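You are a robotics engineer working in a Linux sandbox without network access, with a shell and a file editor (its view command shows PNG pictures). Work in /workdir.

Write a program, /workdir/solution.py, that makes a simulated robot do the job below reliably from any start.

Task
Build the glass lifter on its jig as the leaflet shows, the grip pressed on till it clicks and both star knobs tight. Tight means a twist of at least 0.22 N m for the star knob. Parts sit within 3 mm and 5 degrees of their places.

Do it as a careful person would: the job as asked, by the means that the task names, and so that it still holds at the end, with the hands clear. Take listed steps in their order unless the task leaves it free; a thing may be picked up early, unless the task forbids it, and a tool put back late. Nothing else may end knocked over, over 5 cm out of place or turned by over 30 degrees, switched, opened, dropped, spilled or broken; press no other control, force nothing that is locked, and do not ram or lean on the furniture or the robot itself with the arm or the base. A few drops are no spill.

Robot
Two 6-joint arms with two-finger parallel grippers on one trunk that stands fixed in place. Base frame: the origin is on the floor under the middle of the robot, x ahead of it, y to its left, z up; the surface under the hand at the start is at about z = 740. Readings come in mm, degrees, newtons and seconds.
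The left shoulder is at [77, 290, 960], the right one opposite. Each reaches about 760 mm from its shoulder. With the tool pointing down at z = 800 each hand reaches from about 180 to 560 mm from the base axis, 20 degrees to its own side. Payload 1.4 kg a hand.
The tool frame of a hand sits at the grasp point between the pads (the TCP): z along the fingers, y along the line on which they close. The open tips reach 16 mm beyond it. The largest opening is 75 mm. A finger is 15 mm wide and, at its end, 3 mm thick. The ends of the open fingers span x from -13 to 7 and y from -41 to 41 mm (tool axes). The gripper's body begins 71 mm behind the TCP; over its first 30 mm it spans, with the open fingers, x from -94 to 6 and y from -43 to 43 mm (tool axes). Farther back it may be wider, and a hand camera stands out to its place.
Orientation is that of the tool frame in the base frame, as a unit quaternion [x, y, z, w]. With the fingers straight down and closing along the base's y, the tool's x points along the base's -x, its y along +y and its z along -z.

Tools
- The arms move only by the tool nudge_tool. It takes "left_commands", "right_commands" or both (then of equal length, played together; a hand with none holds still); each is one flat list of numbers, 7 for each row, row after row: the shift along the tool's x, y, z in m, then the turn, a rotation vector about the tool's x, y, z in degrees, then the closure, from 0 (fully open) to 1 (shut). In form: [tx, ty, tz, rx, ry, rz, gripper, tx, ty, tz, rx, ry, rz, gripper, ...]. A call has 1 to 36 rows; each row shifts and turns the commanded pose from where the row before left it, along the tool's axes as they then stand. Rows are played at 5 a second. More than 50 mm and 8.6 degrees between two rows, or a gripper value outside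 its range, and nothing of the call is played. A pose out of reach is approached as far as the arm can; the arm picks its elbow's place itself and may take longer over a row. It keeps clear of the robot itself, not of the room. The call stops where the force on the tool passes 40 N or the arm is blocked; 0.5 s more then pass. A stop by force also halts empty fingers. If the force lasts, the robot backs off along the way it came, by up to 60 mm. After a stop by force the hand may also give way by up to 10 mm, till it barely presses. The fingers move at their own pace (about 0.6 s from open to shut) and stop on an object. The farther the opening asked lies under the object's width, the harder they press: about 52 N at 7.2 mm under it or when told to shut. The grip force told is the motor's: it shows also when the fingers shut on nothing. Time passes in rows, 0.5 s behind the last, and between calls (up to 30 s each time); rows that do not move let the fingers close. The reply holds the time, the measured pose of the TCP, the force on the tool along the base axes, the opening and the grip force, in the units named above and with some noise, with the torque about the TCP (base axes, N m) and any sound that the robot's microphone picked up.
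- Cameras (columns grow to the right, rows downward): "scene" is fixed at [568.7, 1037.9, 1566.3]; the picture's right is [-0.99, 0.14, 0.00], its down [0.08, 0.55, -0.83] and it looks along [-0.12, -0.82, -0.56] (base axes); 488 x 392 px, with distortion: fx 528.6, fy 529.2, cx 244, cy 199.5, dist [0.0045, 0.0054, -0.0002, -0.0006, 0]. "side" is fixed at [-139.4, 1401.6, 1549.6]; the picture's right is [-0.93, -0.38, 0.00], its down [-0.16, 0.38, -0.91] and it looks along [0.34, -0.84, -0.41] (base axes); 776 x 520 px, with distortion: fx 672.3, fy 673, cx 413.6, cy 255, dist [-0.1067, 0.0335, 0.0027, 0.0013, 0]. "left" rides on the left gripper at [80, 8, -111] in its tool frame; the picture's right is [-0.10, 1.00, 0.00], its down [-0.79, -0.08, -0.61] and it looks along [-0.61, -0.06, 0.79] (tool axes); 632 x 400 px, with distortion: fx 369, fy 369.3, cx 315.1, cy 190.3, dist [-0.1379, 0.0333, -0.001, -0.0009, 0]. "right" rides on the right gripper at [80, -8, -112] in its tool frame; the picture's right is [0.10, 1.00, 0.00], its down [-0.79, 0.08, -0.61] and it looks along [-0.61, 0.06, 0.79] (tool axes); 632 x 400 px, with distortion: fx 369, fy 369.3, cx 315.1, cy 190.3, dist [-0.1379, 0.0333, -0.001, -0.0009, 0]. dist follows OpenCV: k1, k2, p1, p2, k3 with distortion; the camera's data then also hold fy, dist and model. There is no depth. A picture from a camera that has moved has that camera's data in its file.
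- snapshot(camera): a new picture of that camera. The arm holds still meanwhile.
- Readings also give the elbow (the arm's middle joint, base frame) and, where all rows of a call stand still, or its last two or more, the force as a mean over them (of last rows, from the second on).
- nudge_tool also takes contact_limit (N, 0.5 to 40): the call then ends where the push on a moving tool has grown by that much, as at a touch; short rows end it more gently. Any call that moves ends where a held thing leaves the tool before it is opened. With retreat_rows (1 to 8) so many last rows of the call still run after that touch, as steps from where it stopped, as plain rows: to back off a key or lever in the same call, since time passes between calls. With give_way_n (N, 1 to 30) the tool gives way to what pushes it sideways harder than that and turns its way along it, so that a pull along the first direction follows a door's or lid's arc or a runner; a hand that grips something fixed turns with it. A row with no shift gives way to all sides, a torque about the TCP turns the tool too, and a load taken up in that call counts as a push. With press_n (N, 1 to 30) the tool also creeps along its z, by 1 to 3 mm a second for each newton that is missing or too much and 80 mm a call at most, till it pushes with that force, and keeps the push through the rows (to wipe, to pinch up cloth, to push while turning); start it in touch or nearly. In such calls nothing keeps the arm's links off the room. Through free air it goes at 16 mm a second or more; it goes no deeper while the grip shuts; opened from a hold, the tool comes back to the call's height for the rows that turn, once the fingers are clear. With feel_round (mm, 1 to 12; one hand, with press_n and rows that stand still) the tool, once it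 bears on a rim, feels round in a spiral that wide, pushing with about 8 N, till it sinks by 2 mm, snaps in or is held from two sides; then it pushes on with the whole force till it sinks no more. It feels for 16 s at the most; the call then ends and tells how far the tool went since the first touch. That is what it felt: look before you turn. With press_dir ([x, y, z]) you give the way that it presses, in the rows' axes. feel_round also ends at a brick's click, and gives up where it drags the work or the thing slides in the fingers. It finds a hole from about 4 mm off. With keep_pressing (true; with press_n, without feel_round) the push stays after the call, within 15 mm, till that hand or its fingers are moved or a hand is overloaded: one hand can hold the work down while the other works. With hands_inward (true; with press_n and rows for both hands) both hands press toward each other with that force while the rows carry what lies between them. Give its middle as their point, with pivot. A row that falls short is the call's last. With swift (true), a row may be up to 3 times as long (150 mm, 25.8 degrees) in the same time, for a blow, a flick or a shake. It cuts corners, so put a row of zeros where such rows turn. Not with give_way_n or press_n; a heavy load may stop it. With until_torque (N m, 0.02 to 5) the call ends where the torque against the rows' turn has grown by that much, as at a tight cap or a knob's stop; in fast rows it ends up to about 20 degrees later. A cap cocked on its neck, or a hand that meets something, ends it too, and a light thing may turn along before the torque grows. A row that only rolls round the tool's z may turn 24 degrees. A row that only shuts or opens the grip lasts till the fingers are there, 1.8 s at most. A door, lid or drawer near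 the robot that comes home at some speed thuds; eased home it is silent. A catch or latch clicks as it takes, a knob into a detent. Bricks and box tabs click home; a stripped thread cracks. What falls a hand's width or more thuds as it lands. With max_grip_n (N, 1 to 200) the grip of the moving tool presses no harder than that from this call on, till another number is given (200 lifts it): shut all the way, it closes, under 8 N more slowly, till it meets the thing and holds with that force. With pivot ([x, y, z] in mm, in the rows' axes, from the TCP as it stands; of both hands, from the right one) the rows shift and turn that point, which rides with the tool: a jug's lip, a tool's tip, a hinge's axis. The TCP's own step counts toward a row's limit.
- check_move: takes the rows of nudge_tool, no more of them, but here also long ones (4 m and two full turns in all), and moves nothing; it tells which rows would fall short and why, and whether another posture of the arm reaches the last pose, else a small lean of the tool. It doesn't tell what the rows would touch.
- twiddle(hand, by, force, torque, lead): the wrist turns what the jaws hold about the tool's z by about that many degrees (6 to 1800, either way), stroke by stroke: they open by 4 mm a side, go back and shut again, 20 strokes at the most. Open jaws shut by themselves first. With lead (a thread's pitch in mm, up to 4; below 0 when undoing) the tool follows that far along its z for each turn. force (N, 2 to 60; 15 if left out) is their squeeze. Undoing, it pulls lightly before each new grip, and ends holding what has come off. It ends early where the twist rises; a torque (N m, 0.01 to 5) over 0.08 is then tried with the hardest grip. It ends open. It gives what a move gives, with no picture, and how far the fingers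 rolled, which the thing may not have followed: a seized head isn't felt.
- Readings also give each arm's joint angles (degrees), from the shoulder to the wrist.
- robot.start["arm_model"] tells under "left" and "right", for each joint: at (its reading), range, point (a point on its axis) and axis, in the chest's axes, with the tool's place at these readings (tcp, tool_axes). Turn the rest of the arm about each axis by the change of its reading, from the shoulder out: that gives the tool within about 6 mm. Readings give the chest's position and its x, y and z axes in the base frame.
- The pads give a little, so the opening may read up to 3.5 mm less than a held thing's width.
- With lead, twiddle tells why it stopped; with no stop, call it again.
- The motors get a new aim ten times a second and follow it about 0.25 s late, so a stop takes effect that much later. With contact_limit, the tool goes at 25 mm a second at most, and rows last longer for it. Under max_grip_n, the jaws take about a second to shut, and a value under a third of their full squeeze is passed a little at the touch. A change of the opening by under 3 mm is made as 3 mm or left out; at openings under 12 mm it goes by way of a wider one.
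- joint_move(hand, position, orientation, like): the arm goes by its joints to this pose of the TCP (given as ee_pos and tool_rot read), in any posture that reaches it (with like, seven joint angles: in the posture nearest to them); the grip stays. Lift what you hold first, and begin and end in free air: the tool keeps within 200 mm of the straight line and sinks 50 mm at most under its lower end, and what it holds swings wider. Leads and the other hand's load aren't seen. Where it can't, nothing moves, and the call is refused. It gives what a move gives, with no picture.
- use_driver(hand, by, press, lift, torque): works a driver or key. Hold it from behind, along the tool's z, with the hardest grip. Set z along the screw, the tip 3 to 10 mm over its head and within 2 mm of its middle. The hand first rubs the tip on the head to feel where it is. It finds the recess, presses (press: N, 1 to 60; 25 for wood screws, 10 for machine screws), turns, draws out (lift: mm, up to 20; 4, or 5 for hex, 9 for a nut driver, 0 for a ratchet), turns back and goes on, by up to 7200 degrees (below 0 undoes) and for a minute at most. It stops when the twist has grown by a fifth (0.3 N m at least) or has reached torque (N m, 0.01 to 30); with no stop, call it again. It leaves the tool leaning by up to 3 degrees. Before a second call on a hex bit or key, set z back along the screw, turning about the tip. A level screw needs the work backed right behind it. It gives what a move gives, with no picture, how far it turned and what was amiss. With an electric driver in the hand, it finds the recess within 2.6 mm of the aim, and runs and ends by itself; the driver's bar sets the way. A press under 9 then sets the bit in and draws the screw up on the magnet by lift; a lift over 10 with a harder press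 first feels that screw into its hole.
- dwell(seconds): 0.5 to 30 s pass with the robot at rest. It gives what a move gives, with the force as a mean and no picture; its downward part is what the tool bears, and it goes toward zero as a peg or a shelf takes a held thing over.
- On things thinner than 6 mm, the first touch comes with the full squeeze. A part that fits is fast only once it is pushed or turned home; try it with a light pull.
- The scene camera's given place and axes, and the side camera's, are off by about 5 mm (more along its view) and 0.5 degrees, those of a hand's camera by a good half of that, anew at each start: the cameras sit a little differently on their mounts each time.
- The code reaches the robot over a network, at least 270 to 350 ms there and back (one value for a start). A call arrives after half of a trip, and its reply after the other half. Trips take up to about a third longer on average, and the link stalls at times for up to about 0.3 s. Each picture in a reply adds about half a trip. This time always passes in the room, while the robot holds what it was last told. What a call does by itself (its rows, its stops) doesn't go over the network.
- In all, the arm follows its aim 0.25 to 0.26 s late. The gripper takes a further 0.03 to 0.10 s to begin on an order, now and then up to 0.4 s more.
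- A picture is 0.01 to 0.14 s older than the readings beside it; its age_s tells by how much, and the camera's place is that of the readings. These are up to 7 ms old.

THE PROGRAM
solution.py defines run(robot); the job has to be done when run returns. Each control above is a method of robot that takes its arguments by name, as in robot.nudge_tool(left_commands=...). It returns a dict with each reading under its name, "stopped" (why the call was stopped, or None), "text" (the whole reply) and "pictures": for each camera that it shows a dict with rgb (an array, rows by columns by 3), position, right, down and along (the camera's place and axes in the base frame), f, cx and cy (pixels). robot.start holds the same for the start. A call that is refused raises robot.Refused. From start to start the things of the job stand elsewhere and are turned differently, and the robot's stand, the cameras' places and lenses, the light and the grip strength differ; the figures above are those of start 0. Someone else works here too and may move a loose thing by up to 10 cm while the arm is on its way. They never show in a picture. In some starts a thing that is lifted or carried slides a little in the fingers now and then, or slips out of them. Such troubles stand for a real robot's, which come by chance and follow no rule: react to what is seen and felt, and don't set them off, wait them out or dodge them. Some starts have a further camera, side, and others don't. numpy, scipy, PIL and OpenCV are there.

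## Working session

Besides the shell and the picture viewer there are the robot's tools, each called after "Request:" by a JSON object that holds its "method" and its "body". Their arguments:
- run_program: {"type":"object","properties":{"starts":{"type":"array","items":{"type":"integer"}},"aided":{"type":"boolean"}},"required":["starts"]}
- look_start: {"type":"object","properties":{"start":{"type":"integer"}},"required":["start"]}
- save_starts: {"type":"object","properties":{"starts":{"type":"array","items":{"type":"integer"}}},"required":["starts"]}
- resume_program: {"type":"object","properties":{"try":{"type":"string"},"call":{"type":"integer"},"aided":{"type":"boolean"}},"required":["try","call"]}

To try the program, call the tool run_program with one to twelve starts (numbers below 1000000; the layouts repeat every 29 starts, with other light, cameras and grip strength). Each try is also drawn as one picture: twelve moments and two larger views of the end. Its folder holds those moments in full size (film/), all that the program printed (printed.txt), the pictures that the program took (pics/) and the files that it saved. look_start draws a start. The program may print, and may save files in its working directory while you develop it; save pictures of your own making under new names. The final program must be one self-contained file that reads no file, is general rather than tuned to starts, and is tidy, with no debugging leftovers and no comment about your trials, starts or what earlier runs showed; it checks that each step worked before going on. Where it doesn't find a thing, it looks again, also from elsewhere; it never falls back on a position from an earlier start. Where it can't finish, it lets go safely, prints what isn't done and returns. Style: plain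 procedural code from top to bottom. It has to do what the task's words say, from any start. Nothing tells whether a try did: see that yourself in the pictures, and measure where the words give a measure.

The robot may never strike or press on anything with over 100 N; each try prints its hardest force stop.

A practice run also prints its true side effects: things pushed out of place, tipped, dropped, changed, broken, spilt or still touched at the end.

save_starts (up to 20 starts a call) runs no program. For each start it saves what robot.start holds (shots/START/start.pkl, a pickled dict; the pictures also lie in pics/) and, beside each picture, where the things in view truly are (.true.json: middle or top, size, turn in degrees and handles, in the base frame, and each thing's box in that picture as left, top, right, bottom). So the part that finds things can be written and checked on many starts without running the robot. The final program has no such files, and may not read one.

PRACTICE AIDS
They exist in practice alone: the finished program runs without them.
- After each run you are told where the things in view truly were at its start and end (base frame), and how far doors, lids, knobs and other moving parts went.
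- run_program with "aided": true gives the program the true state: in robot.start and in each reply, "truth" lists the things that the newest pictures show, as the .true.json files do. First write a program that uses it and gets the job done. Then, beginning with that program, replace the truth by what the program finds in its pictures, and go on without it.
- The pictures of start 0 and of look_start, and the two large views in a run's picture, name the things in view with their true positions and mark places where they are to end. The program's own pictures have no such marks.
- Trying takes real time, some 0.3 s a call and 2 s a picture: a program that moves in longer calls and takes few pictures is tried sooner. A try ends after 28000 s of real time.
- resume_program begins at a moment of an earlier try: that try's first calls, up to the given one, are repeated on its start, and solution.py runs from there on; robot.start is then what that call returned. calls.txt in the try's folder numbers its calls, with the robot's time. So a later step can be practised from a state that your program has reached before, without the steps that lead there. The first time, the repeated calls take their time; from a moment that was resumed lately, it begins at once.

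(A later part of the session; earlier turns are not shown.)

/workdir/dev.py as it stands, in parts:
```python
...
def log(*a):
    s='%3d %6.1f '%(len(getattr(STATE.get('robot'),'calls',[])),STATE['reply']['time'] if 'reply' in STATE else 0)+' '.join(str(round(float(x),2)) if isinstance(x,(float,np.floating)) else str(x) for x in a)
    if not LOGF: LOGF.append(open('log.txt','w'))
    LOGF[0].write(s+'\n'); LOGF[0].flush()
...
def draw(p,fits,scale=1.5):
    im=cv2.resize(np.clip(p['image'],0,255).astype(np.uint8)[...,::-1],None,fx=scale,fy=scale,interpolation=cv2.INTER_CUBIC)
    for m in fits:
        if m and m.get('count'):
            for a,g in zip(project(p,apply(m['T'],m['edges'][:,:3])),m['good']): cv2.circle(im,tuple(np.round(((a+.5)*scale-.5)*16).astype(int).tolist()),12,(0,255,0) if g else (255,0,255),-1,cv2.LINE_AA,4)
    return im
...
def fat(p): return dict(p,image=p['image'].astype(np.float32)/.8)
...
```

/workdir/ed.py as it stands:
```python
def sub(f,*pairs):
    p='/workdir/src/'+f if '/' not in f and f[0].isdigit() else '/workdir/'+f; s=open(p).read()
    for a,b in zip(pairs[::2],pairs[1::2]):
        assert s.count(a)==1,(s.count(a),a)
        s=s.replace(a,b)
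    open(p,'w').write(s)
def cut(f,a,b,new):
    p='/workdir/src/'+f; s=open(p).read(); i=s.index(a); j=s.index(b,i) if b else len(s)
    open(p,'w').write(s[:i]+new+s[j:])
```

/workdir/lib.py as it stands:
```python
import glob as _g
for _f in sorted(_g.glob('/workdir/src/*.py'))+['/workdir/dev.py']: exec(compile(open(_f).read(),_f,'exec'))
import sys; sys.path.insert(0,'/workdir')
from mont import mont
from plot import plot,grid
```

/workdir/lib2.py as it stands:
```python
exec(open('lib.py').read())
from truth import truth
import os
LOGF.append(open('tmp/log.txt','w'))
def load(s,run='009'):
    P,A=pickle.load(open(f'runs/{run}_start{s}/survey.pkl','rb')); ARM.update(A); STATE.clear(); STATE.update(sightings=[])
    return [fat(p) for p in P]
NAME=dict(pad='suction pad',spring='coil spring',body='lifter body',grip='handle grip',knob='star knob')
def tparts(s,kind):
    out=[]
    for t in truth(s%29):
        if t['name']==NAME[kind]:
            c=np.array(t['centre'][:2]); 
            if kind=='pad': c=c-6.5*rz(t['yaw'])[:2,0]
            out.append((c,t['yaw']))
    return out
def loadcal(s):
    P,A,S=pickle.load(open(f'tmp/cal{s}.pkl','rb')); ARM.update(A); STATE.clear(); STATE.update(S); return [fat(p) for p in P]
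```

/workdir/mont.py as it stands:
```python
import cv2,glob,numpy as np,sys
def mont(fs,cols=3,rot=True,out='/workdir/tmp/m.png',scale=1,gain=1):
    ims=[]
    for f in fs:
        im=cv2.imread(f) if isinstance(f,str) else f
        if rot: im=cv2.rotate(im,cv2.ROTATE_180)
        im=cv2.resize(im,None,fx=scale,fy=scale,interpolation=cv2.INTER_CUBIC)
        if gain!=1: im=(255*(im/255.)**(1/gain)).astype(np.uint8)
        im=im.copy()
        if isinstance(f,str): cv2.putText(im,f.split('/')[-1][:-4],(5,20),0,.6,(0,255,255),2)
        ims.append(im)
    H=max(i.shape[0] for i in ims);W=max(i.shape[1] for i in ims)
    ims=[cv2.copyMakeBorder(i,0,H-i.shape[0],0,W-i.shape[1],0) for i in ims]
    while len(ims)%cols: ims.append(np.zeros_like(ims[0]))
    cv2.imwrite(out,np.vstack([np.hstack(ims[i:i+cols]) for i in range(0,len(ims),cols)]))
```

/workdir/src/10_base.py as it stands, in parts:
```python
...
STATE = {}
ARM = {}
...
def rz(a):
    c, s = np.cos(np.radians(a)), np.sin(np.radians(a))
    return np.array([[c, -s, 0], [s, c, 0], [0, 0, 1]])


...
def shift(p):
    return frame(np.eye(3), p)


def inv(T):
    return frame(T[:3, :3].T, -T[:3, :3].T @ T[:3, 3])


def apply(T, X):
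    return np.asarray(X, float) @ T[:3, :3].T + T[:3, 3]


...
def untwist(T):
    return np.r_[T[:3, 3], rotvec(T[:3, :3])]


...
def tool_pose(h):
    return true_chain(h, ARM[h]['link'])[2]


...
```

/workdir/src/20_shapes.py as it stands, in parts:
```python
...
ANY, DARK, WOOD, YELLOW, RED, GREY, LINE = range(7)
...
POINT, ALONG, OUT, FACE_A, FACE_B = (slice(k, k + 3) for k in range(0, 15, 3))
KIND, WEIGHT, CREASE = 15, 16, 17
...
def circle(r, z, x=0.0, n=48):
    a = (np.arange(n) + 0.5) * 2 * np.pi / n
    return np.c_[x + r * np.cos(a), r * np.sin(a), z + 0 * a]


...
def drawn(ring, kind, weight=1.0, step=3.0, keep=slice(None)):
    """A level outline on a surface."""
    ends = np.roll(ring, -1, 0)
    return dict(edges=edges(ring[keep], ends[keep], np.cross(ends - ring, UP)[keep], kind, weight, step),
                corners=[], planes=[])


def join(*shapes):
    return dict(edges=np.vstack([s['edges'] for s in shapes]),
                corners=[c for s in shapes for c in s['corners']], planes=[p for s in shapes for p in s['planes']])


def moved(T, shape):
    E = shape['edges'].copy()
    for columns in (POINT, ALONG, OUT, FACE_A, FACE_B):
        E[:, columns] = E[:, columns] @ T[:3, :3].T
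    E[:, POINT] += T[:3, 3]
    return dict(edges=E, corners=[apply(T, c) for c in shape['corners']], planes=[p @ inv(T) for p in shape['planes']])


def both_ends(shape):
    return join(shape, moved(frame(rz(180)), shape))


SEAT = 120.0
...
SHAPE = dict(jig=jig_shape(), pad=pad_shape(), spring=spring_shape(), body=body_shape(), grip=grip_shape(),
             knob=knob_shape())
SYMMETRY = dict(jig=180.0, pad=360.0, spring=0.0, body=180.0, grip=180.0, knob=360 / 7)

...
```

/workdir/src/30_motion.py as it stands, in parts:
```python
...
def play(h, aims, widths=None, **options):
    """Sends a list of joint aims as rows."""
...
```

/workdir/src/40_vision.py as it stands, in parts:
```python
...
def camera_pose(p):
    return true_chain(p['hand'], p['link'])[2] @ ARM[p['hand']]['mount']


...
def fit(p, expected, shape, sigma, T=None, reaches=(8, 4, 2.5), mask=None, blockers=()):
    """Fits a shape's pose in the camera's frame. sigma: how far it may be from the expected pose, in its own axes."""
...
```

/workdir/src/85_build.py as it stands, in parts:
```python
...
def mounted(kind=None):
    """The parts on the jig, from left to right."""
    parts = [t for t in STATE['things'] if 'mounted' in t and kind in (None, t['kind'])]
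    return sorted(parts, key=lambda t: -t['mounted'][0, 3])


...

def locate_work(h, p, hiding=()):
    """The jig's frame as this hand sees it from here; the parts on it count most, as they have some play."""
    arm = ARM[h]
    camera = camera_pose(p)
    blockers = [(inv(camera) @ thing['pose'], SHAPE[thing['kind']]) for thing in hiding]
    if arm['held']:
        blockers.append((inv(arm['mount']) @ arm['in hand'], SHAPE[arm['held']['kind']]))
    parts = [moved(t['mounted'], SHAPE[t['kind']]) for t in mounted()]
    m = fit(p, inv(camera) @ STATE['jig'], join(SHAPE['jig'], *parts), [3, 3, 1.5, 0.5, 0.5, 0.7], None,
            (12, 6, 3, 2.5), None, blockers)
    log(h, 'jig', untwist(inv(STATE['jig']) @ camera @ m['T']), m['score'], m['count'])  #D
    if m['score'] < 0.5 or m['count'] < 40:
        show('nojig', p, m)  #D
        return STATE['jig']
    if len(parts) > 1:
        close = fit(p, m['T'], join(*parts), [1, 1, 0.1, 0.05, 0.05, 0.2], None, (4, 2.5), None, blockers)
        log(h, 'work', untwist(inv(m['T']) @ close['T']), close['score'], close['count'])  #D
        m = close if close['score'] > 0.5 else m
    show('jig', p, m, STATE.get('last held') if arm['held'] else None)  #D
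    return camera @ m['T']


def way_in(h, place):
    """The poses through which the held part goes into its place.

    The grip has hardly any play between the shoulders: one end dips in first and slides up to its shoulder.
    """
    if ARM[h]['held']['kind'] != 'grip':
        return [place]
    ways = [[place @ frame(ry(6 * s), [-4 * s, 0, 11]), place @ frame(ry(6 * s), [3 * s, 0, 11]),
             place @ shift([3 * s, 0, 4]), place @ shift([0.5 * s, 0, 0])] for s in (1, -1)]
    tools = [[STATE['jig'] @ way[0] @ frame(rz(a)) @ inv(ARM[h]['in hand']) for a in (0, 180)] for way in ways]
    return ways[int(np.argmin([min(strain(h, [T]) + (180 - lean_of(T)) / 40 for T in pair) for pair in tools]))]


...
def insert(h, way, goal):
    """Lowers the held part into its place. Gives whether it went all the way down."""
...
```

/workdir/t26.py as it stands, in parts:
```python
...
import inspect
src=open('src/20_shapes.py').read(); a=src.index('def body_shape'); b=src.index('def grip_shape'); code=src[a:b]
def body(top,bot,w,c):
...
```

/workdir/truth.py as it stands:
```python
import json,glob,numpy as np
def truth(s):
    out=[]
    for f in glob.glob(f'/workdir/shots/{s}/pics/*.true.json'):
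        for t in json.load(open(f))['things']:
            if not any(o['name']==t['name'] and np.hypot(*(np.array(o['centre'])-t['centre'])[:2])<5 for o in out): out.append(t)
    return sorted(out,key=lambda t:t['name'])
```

```bash
cd /workdir && python - <<'EOF'
import pickle,glob
f=sorted(glob.glob('shots/*/start.pkl'))[0]; s=pickle.load(open(f,'rb'))
for j in s['arm_model']['left'] if isinstance(s['arm_model']['left'],list) else s['arm_model']['left'].items(): print(str(j)[:900])
EOF
cp -r src src_022
python - <<'EOF'
import sys; sys.path.insert(0,'/workdir')
from ed import *
sub('20_shapes.py',"SYMMETRY = dict(","""PINS = both_ends(join(*(drawn(circle(2.1, 6, n=10) + [SEAT, 0, 0] + 50 * rz(a)[:, 0], GREY) for a in (12.4, 125, -125, -12.4))))
SYMMETRY = dict(""")
cut('85_build.py','def locate_work','def way_in','''def locate_work(h, p, hiding=()):
    """The jig's frame as this hand sees it from here; the parts on it count most, as they have some play.

    With the body in the way only the long edges show, so the place along the jig is left to the calibration.
    """
    arm = ARM[h]
    camera = camera_pose(p)
    expected = inv(camera) @ STATE['jig']
    blockers = [(inv(camera) @ thing['pose'], SHAPE[thing['kind']]) for thing in hiding]
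    if arm['held']:
        blockers.append((inv(arm['mount']) @ arm['in hand'], SHAPE[arm['held']['kind']]))
    along = 0.3 if any(shape is SHAPE['body'] for _, shape in blockers) else 3
    parts = [moved(t['mounted'], SHAPE[t['kind']]) for t in mounted()]
    whole = join(SHAPE['jig'], PINS, *parts)
    whole['edges'][:, WEIGHT] /= np.maximum(1, np.linalg.norm(apply(expected, whole['edges'][:, POINT]), axis=1) / 260) ** 2
    m = max((fit(p, expected, whole, [along, 3, 1.5, 0.5, 0.5, 0.7], expected @ shift([0, aside, 0]), reaches, None, blockers)
             for aside, reaches in ((0, (12, 6, 3, 2.5)), (0, (5, 3, 2.5)), (-4, (6, 3, 2.5)), (4, (6, 3, 2.5)))),
            key=lambda tried: tried['score'])
    log(h, 'jig', untwist(inv(STATE['jig']) @ camera @ m['T']), m['score'], m['count'])  #D
    if m['score'] < 0.5 or m['count'] < 35:
        show('nojig', p, m)  #D
        return STATE['jig']
    if len(parts) > 1:
        close = fit(p, m['T'], join(*parts), [1, 1, 0.1, 0.05, 0.05, 0.2], None, (4, 2.5), None, blockers)
        log(h, 'work', untwist(inv(m['T']) @ close['T']), close['score'], close['count'])  #D
        m = close if close['score'] > 0.5 and close['count'] > 30 else m
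    show('jig', p, m, STATE.get('last held') if arm['held'] else None)  #D
    return camera @ m['T']


''')
EOF
cat > t32.py <<'EOF'
exec(open('lib2.py').read())
import glob,time
def show(*a): pass
for d in sorted(glob.glob('runs/022_start*')):
    K=pickle.load(open(d+'/kept.pkl','rb'))
    for i,k in enumerate(K):
        if k['name']!='jig': continue
        h=k['p']['hand']; ARM[h]=k['arm']; STATE.update(things=k['things'],jig=k['jig']); p=fat(k['p'])
        hiding=[]; tag=k['arm']['held']['kind'] if k['arm']['held'] else '-'
        if i+1<len(K) and K[i+1]['name']=='placed':
            P=camera_pose(p)@K[i+1]['T'][0]
            hiding=[min([t for t in k['things'] if 'mounted' not in t],key=lambda t:np.linalg.norm(t['pose'][:3,3]-P[:3,3]))]; tag='placed '+hiding[0]['kind']
        t0=time.time(); W=locate_work(h,p,hiding); old=camera_pose(p)@k['T'][0]
        a,b=untwist(inv(k['jig'])@old),untwist(inv(k['jig'])@W)
        pt=inv(k['jig'])@tool_pose(h)[:,3]; pt[2]=20
        a,b=((inv(k['jig'])@X@pt-pt)[:3] for X in (old,W))
        extra=''
        if hiding: extra=[((inv(X)@P)[:2,3]*np.sign(pt[0] if abs(pt[0])>60 else 1)-[120*(abs(pt[0])>60),0]).round(1) for X in (old,W)]
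        print(d[-2:],k['call'],h[0],tag,a.round(1),b.round(1),'***' if np.abs(a-b).max()>1.2 else '',*extra,round(time.time()-t0,2))
EOF
python t32.py > tmp/t32.txt; grep -c . tmp/t32.txt; grep '\*\*\*\|placed pad' tmp/t32.txt | sed 's/  */ /g; s/\[ /[/g'
```

```text
('at', [30.13, 13.73, 0.0, 87.28, 78.21, 88.89, 29.26])
('range', [[-148.0, 173.0], [-88.0, 118.0], [0.0, 0.0], [2.0, 175.0], [-88.0, 88.0], [2.0, 178.0], [-118.0, 118.0]])
('point', [[60.0, 300.0, -40.9], [77.3, 289.9, 0.0], [77.3, 289.9, 0.0], [131.5, 258.5, 256.5], [349.4, 132.0, 268.5], [384.4, 111.7, 195.1], [350.4, 130.7, 159.3]])
('axis', [[0.0, 0.0, -1.0], [0.502, 0.8649, 0.0], [0.0, 0.0, 0.0], [0.502, 0.8649, 0.0], [0.502, 0.8649, 0.0], [0.8648, -0.502, 0.0136], [-0.0021, 0.0235, 0.9997]])
('slides', [False, False, False, False, False, False, False])
('tcp', [306.6, 128.3, 28.2])
('tool_axes', [[-0.9999, 0.0153, -0.0024], [0.0153, 0.9996, -0.0235], [0.0021, -0.0235, -0.9997]])
519
29 109 r placed pad [1.3 -1.2 -1. ] [1.5 -1.2 -0.8] [-0.1 -1.1] [0. -1.1] 0.05
29 136 l placed pad [-2.4 -1.3 -0.7] [-2.2 -1.3 -0.7] [1.7 0.9] [1.5 0.9] 0.05
29 203 r body [7. -1.2 1.4] [0. -1.1 1.3] *** 0.14
29 215 r body [7.2 0.1 -0.2] [-0. 0. -0.2] *** 0.13
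29 222 r body [6.5 -1.4 0. ] [-0. -0.9 0. ] *** 0.14
29 237 r body [6.9 0.2 0.2] [0. 1. 0.2] *** 0.14
29 240 r body [4.4 -1.8 0.4] [-0.2 -1.7 0.3] *** 0.13
29 243 r body [5.7 -0.9 0.2] [-0.1 -1. 0.1] *** 0.13
29 245 r body [4.8 -1.3 0.1] [-0.2 -1.7 -0. ] *** 0.13
29 263 r body [1.3 -0.1 -0.1] [0. 0.1 -0. ] *** 0.14
29 272 r placed body [4.3 0.1 -0.1] [-0.1 0.2 -0.4] *** [-3. 0.9] [1.3 0.9] 0.15
29 284 r body [5.1 -0.7 0.2] [-0.1 -0.7 0.2] *** 0.14
29 287 r body [-2. -0.9 1.1] [-0.1 -0.9 1.2] *** 0.13
29 299 r placed body [4.4 0.3 -0.3] [-0.1 0.4 -0.6] *** [-2.7 0.6] [1.6 0.6] 0.14
29 312 r body [4.9 -0.3 0.5] [-0.1 0. 0.5] *** 0.14
29 315 r body [3.5 -1.3 1.4] [-0.1 -1.3 1.4] *** 0.13
29 318 r body [-2. -1.2 1. ] [-0. -1.1 1.1] *** 0.13
29 333 r placed body [5.5 0.9 0. ] [-0.1 0.8 -0.3] *** [-3.2 0.6] [2.2 0.6] 0.14
29 345 r body [4.1 -0.6 0.3] [-0.1 -0.1 0.2] *** 0.14
29 348 r body [-2.4 -1.5 1.2] [-0.1 -1.5 1.2] *** 0.12
29 360 r placed body [5. 1. -0.5] [-0.1 1. -0.9] *** [-3.9 -0. ] [1. -0.] 0.14
29 371 r body [2.9 -1. 0.3] [-0.1 -0. 0.2] *** 0.14
29 386 r placed body [5.5 0.8 -0.2] [-0.2 0.8 -0.7] *** [-3.6 0.4] [1.9 0.4] 0.14
29 401 r body [3.1 -0.7 0.2] [0. 0.1 0.2] *** 0.14
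29 404 r body [3.9 -0. 0.5] [-0. 0.1 0.5] *** 0.13
29 411 r body [3.9 -1.1 0.5] [-0. -0.9 0.5] *** 0.14
29 416 r placed body [4.9 0.6 -0.2] [-0.1 0.7 -0.7] *** [-3.7 -0.3] [1.2 -0.3] 0.15
29 427 r body [2.8 -1.5 0.1] [-0.1 -0.6 0.1] *** 0.14
29 443 r placed body [5.1 0.9 -0.4] [-0.2 0.8 -0.9] *** [-4. 0.2] [1.1 0.2] 0.15
29 456 r body [2.3 -1.7 -0.5] [-0.1 -1. -0.4] *** 0.14
29 472 r placed body [4.9 0.3 -0.4] [-0.2 0.3 -0.8] *** [-3.6 0.2] [1.3 0.2] 0.15
31 98 r placed pad [0.4 -1.9 -0.3] [0.3 -2. -0.4] [-1.9 -0.2] [-1.9 -0.3] 0.04
31 133 r placed pad [1.6 -0.4 0. ] [1.5 -0.5 0.1] [-0.1 0.8] [-0.1 0.9] 0.06
32 58 r placed pad [1.6 -2.2 0.7] [1.7 -2.4 1. ] [1. -1.1] [1.1 -1.2] 0.04
32 88 l placed pad [-1.2 0.4 -2.1] [-1.1 0.4 -2.1] [-0.6 0.6] [-0.7 0.6] 0.05
32 149 l body [-2. -0.2 -0.1] [0.1 0.6 -0. ] *** 0.14
32 159 l placed body [-1.8 1.5 -1.7] [0.1 1.5 -1.9] *** [-0.5 0.8] [-2.3 0.8] 0.14
32 190 l - [1.1 1.9 -0.2] [-0.2 1. -1.5] *** 0.33
32 244 l knob [-0.7 1. 0.1] [-0.6 3.2 -0.1] *** 0.42
32 249 l placed knob [-2.1 2.4 -2.4] [-0.8 0.8 -4.4] *** [0.5 -0.9] [-1. 0.7] 0.43
33 57 l placed pad [-2.1 0.9 -0.8] [-2. 0.7 -0.7] [0.6 0.6] [0.5 0.6] 0.04
33 89 r placed pad [0.9 -1.5 -0.4] [1.1 -1.5 -0.1] [0.8 -1. ] [0.9 -0.9] 0.06
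33 170 r body [6.8 0. 1.9] [-0.2 -0.2 1.8] *** 0.14
33 185 r placed body [3.3 0.3 0.9] [-0.1 0.4 0.8] *** [-1.2 0.9] [2.1 0.8] 0.14
34 59 r placed pad [0.2 -1. -0.6] [0.3 -1. -0.5] [0.3 -0.1] [0.4 -0.1] 0.03
34 83 l placed pad [-3.5 0.7 0.4] [-3. 0.6 0.3] [1.1 0.2] [0.5 0.2] 0.05
34 182 r placed body [1.6 -0.1 -0.3] [-0.1 -0. -0.3] *** [-0.7 1.3] [0.9 1.3] 0.1
34 260 l knob [-5.1 1.8 1.8] [0. 0. 0.] *** 0.29
34 297 r knob [-1.5 -2.6 -0.7] [-1.2 -2.1 0.7] *** 0.45
35 78 r placed pad [-0.5 -1.8 0.2] [0.1 -2.1 0.3] [-1. -0.4] [-0.5 -0.6] 0.04
35 129 l placed pad [-2.7 0.8 -0.3] [-2.7 0.6 -0. ] [1.3 0.8] [1.3 1. ] 0.06
35 209 r body [2. -0.1 2. ] [0.1 0.3 2.2] *** 0.1
35 224 r placed body [1.8 -0.2 0.6] [-0.1 -0.2 0.7] *** [1. 0.9] [2.8 0.9] 0.1
36 75 l placed pad [-1. 0.2 -2.5] [-1. 0. -2.4] [0.2 0.9] [0.2 1.1] 0.05
36 99 r placed pad [7. -6.8 3.7] [3.2 -6.9 3.6] *** [4.5 -0.4] [0.9 -0.4] 0.04
36 116 r pad [1.9 1.6 5.1] [0.9 -3.4 2.7] *** 0.04
36 125 r pad [0.3 -0.2 2.2] [1.2 -3.6 2.3] *** 0.04
36 129 r pad [2.1 1.6 5.1] [1.1 -3.5 2.7] *** 0.06
36 140 r placed pad [1.2 -1.5 1.4] [0.9 -1.7 0.8] [-0.8 -8.3] [-1.2 -8.6] 0.07
36 154 r pad [3.4 1.6 5.2] [2. -3.6 2.2] *** 0.05
36 181 r pad [1.2 0.9 5.2] [0.5 -3.7 3.2] *** 0.06
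36 194 r placed pad [1.2 -2.1 0.6] [1.3 -2.4 0.9] [1.2 0. ] [1.3 -0.2] 0.06
36 259 r body [3.3 -3.3 3.4] [-0.2 -3.7 3.2] *** 0.13
37 52 l placed pad [-3.5 -0.8 0.8] [-3.5 -1. 0.8] [1.2 0.8] [1.2 0.9] 0.04
37 79 r placed pad [1. -1. -0.2] [1.1 -1. -0.1] [0. -0.8] [0.2 -0.8] 0.05
39 92 l placed pad [-2.3 -1. 0.9] [-2.3 -1.2 0.9] [0.7 -0.4] [0.7 -0.3] 0.03
39 116 r placed pad [1.5 -0.6 1. ] [1.6 -0.7 1.1] [-0.4 -0.4] [-0.3 -0.5] 0.04
39 200 r placed body [6.5 1. 1.3] [-0.2 1. 1.2] *** [-3. 0.2] [3.4 0.1] 0.11
39 229 r placed body [2.4 0.3 1. ] [-0.1 0.3 1. ] *** [-0.7 0. ] [1.7 -0. ] 0.1
39 284 r grip [2.1 1.2 1.6] [-4.3 1. 1.6] *** 0.21
39 293 r grip [3.8 1.2 2.4] [-4.8 0.9 2.3] *** 0.21
40 54 r placed pad [1.1 -1.5 0.1] [1.2 -1.6 0.3] [-0.5 -1. ] [-0.4 -1.1] 0.05
40 83 l placed pad [-2.6 0.7 -1.7] [-2.5 0.7 -1.7] [0.7 0.7] [0.6 0.7] 0.08
40 165 r body [2.6 -0.6 2. ] [-0.1 -0.2 1.9] *** 0.17
40 168 r body [-1.4 0.1 1. ] [0. 0.4 1.2] *** 0.15
40 175 r body [-1.6 -0.3 0.9] [-0.1 -0.2 1. ] *** 0.16
40 183 r body [-2.1 -0.3 0.8] [-0. -0.1 0.8] *** 0.16
40 194 r placed body [2. -0.6 0.9] [0. -0.4 0.9] *** [0.5 1.2] [2.4 1. ] 0.18
42 54 r placed pad [1.2 -0.7 0.1] [1.3 -0.7 0.3] [1.1 -0.9] [1.2 -0.9] 0.06
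42 76 l placed pad [-2.7 -0.1 0.1] [-2.5 -0.2 -0.1] [-0.5 -0.2] [-0.7 -0.1] 0.07
42 169 r placed body [3.1 0.6 1. ] [-0.1 0.6 1. ] *** [-2.3 1. ] [0.8 1. ] 0.16
43 62 r placed pad [0.7 -1.8 -0.2] [0.9 -1.9 0.2] [-0.2 -0.1] [-0. -0.1] 0.06
43 84 l placed pad [-0.2 -0. -0.9] [-0.4 -0.6 -0.6] [1. 0.6] [1.1 1. ] 0.06
43 162 r placed body [2. 0.1 0.5] [-0.1 0.2 0.3] *** [0.6 -0.4] [2.6 -0.4] 0.15
```

```bash
cd /workdir && cat > t33.py <<'EOF'
exec(open('lib2.py').read())
from mont import mont
import sys
ims=[]
def show(n,p,*f): ims.append(cv2.rotate(draw(p,f[:1],1.2),cv2.ROTATE_180))
def log(*a): print(*a)
for a in sys.argv[1:]:
    s,c=a.split(':'); K=pickle.load(open(f'runs/022_start{s}/kept.pkl','rb'))
    k=[k for k in K if k['name']=='jig' and k['call']==int(c)][0]
    h=k['p']['hand']; ARM[h]=k['arm']; STATE.update(things=k['things'],jig=k['jig']); p=fat(k['p'])
    print(a,[(t['kind'],t['mounted'][:3,3].round(1)) for t in mounted()]); locate_work(h,p)
mont(ims,2,False,gain=1.2)
EOF
python t33.py 39:284 34:260 32:244 34:297
```

```text
39:284 [('pad', array([119.3,  -0.3,   0. ])), ('spring', array([119.3,  -0.3,   6. ])), ('body', array([-0.7,  0. ,  6.3])), ('pad', array([-120.7,    0.4,    0. ])), ('spring', array([-120.7,    0.4,    6. ]))]
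right jig [-4.24  1.01  1.64 -0.01 -0.05  0.04] 0.8358620724328035 76
right work [-0.19 -0.24 -0.    0.    0.   -0.02] 0.3402777777777778 8
34:260 [('pad', array([119.3,   1.4,   0. ])), ('spring', array([119.3,   1.4,   6. ])), ('body', array([-0.7,  1.3,  6.3])), ('grip', array([-3.4,  1.1, 49.5])), ('pad', array([-120.7,    1.2,    0. ])), ('spring', array([-120.7,    1.2,    6. ]))]
left jig [-3.76  3.17  2.31  0.55  0.34 -0.44] 0.4893233986876804 287
32:244 [('pad', array([119.5,   0.5,   0. ])), ('spring', array([119.5,   0.5,   6. ])), ('body', array([-0.5,  0.8,  6.5])), ('grip', array([-3. ,  0.8, 48.6])), ('pad', array([-120.5,    1. ,    0. ])), ('spring', array([-120.5,    1. ,    6. ])), ('knob', array([-120.7,   -0.4,   42.1]))]
left jig [-0.54  2.9  -0.34 -1.24 -0.16 -0.08] 0.576955924167032 231
left work [-0.07  0.22  0.07 -0.01  0.   -0.18] 0.49528114838607323 172
34:297 [('knob', array([120.4,   1.8,  40.7])), ('pad', array([119.3,   1.4,   0. ])), ('spring', array([119.3,   1.4,   6. ])), ('body', array([-0.7,  1.3,  6.3])), ('grip', array([-3.4,  1.1, 49.5])), ('pad', array([-120.7,    1.2,    0. ])), ('spring', array([-120.7,    1.2,    6. ]))]
right jig [-0.92 -1.58 -0.07 -0.69  0.4   0.15] 0.7016376539829821 240
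right work [-0.37 -0.12 -0.06 -0.01 -0.01  0.17] 0.571597516507342 153
```

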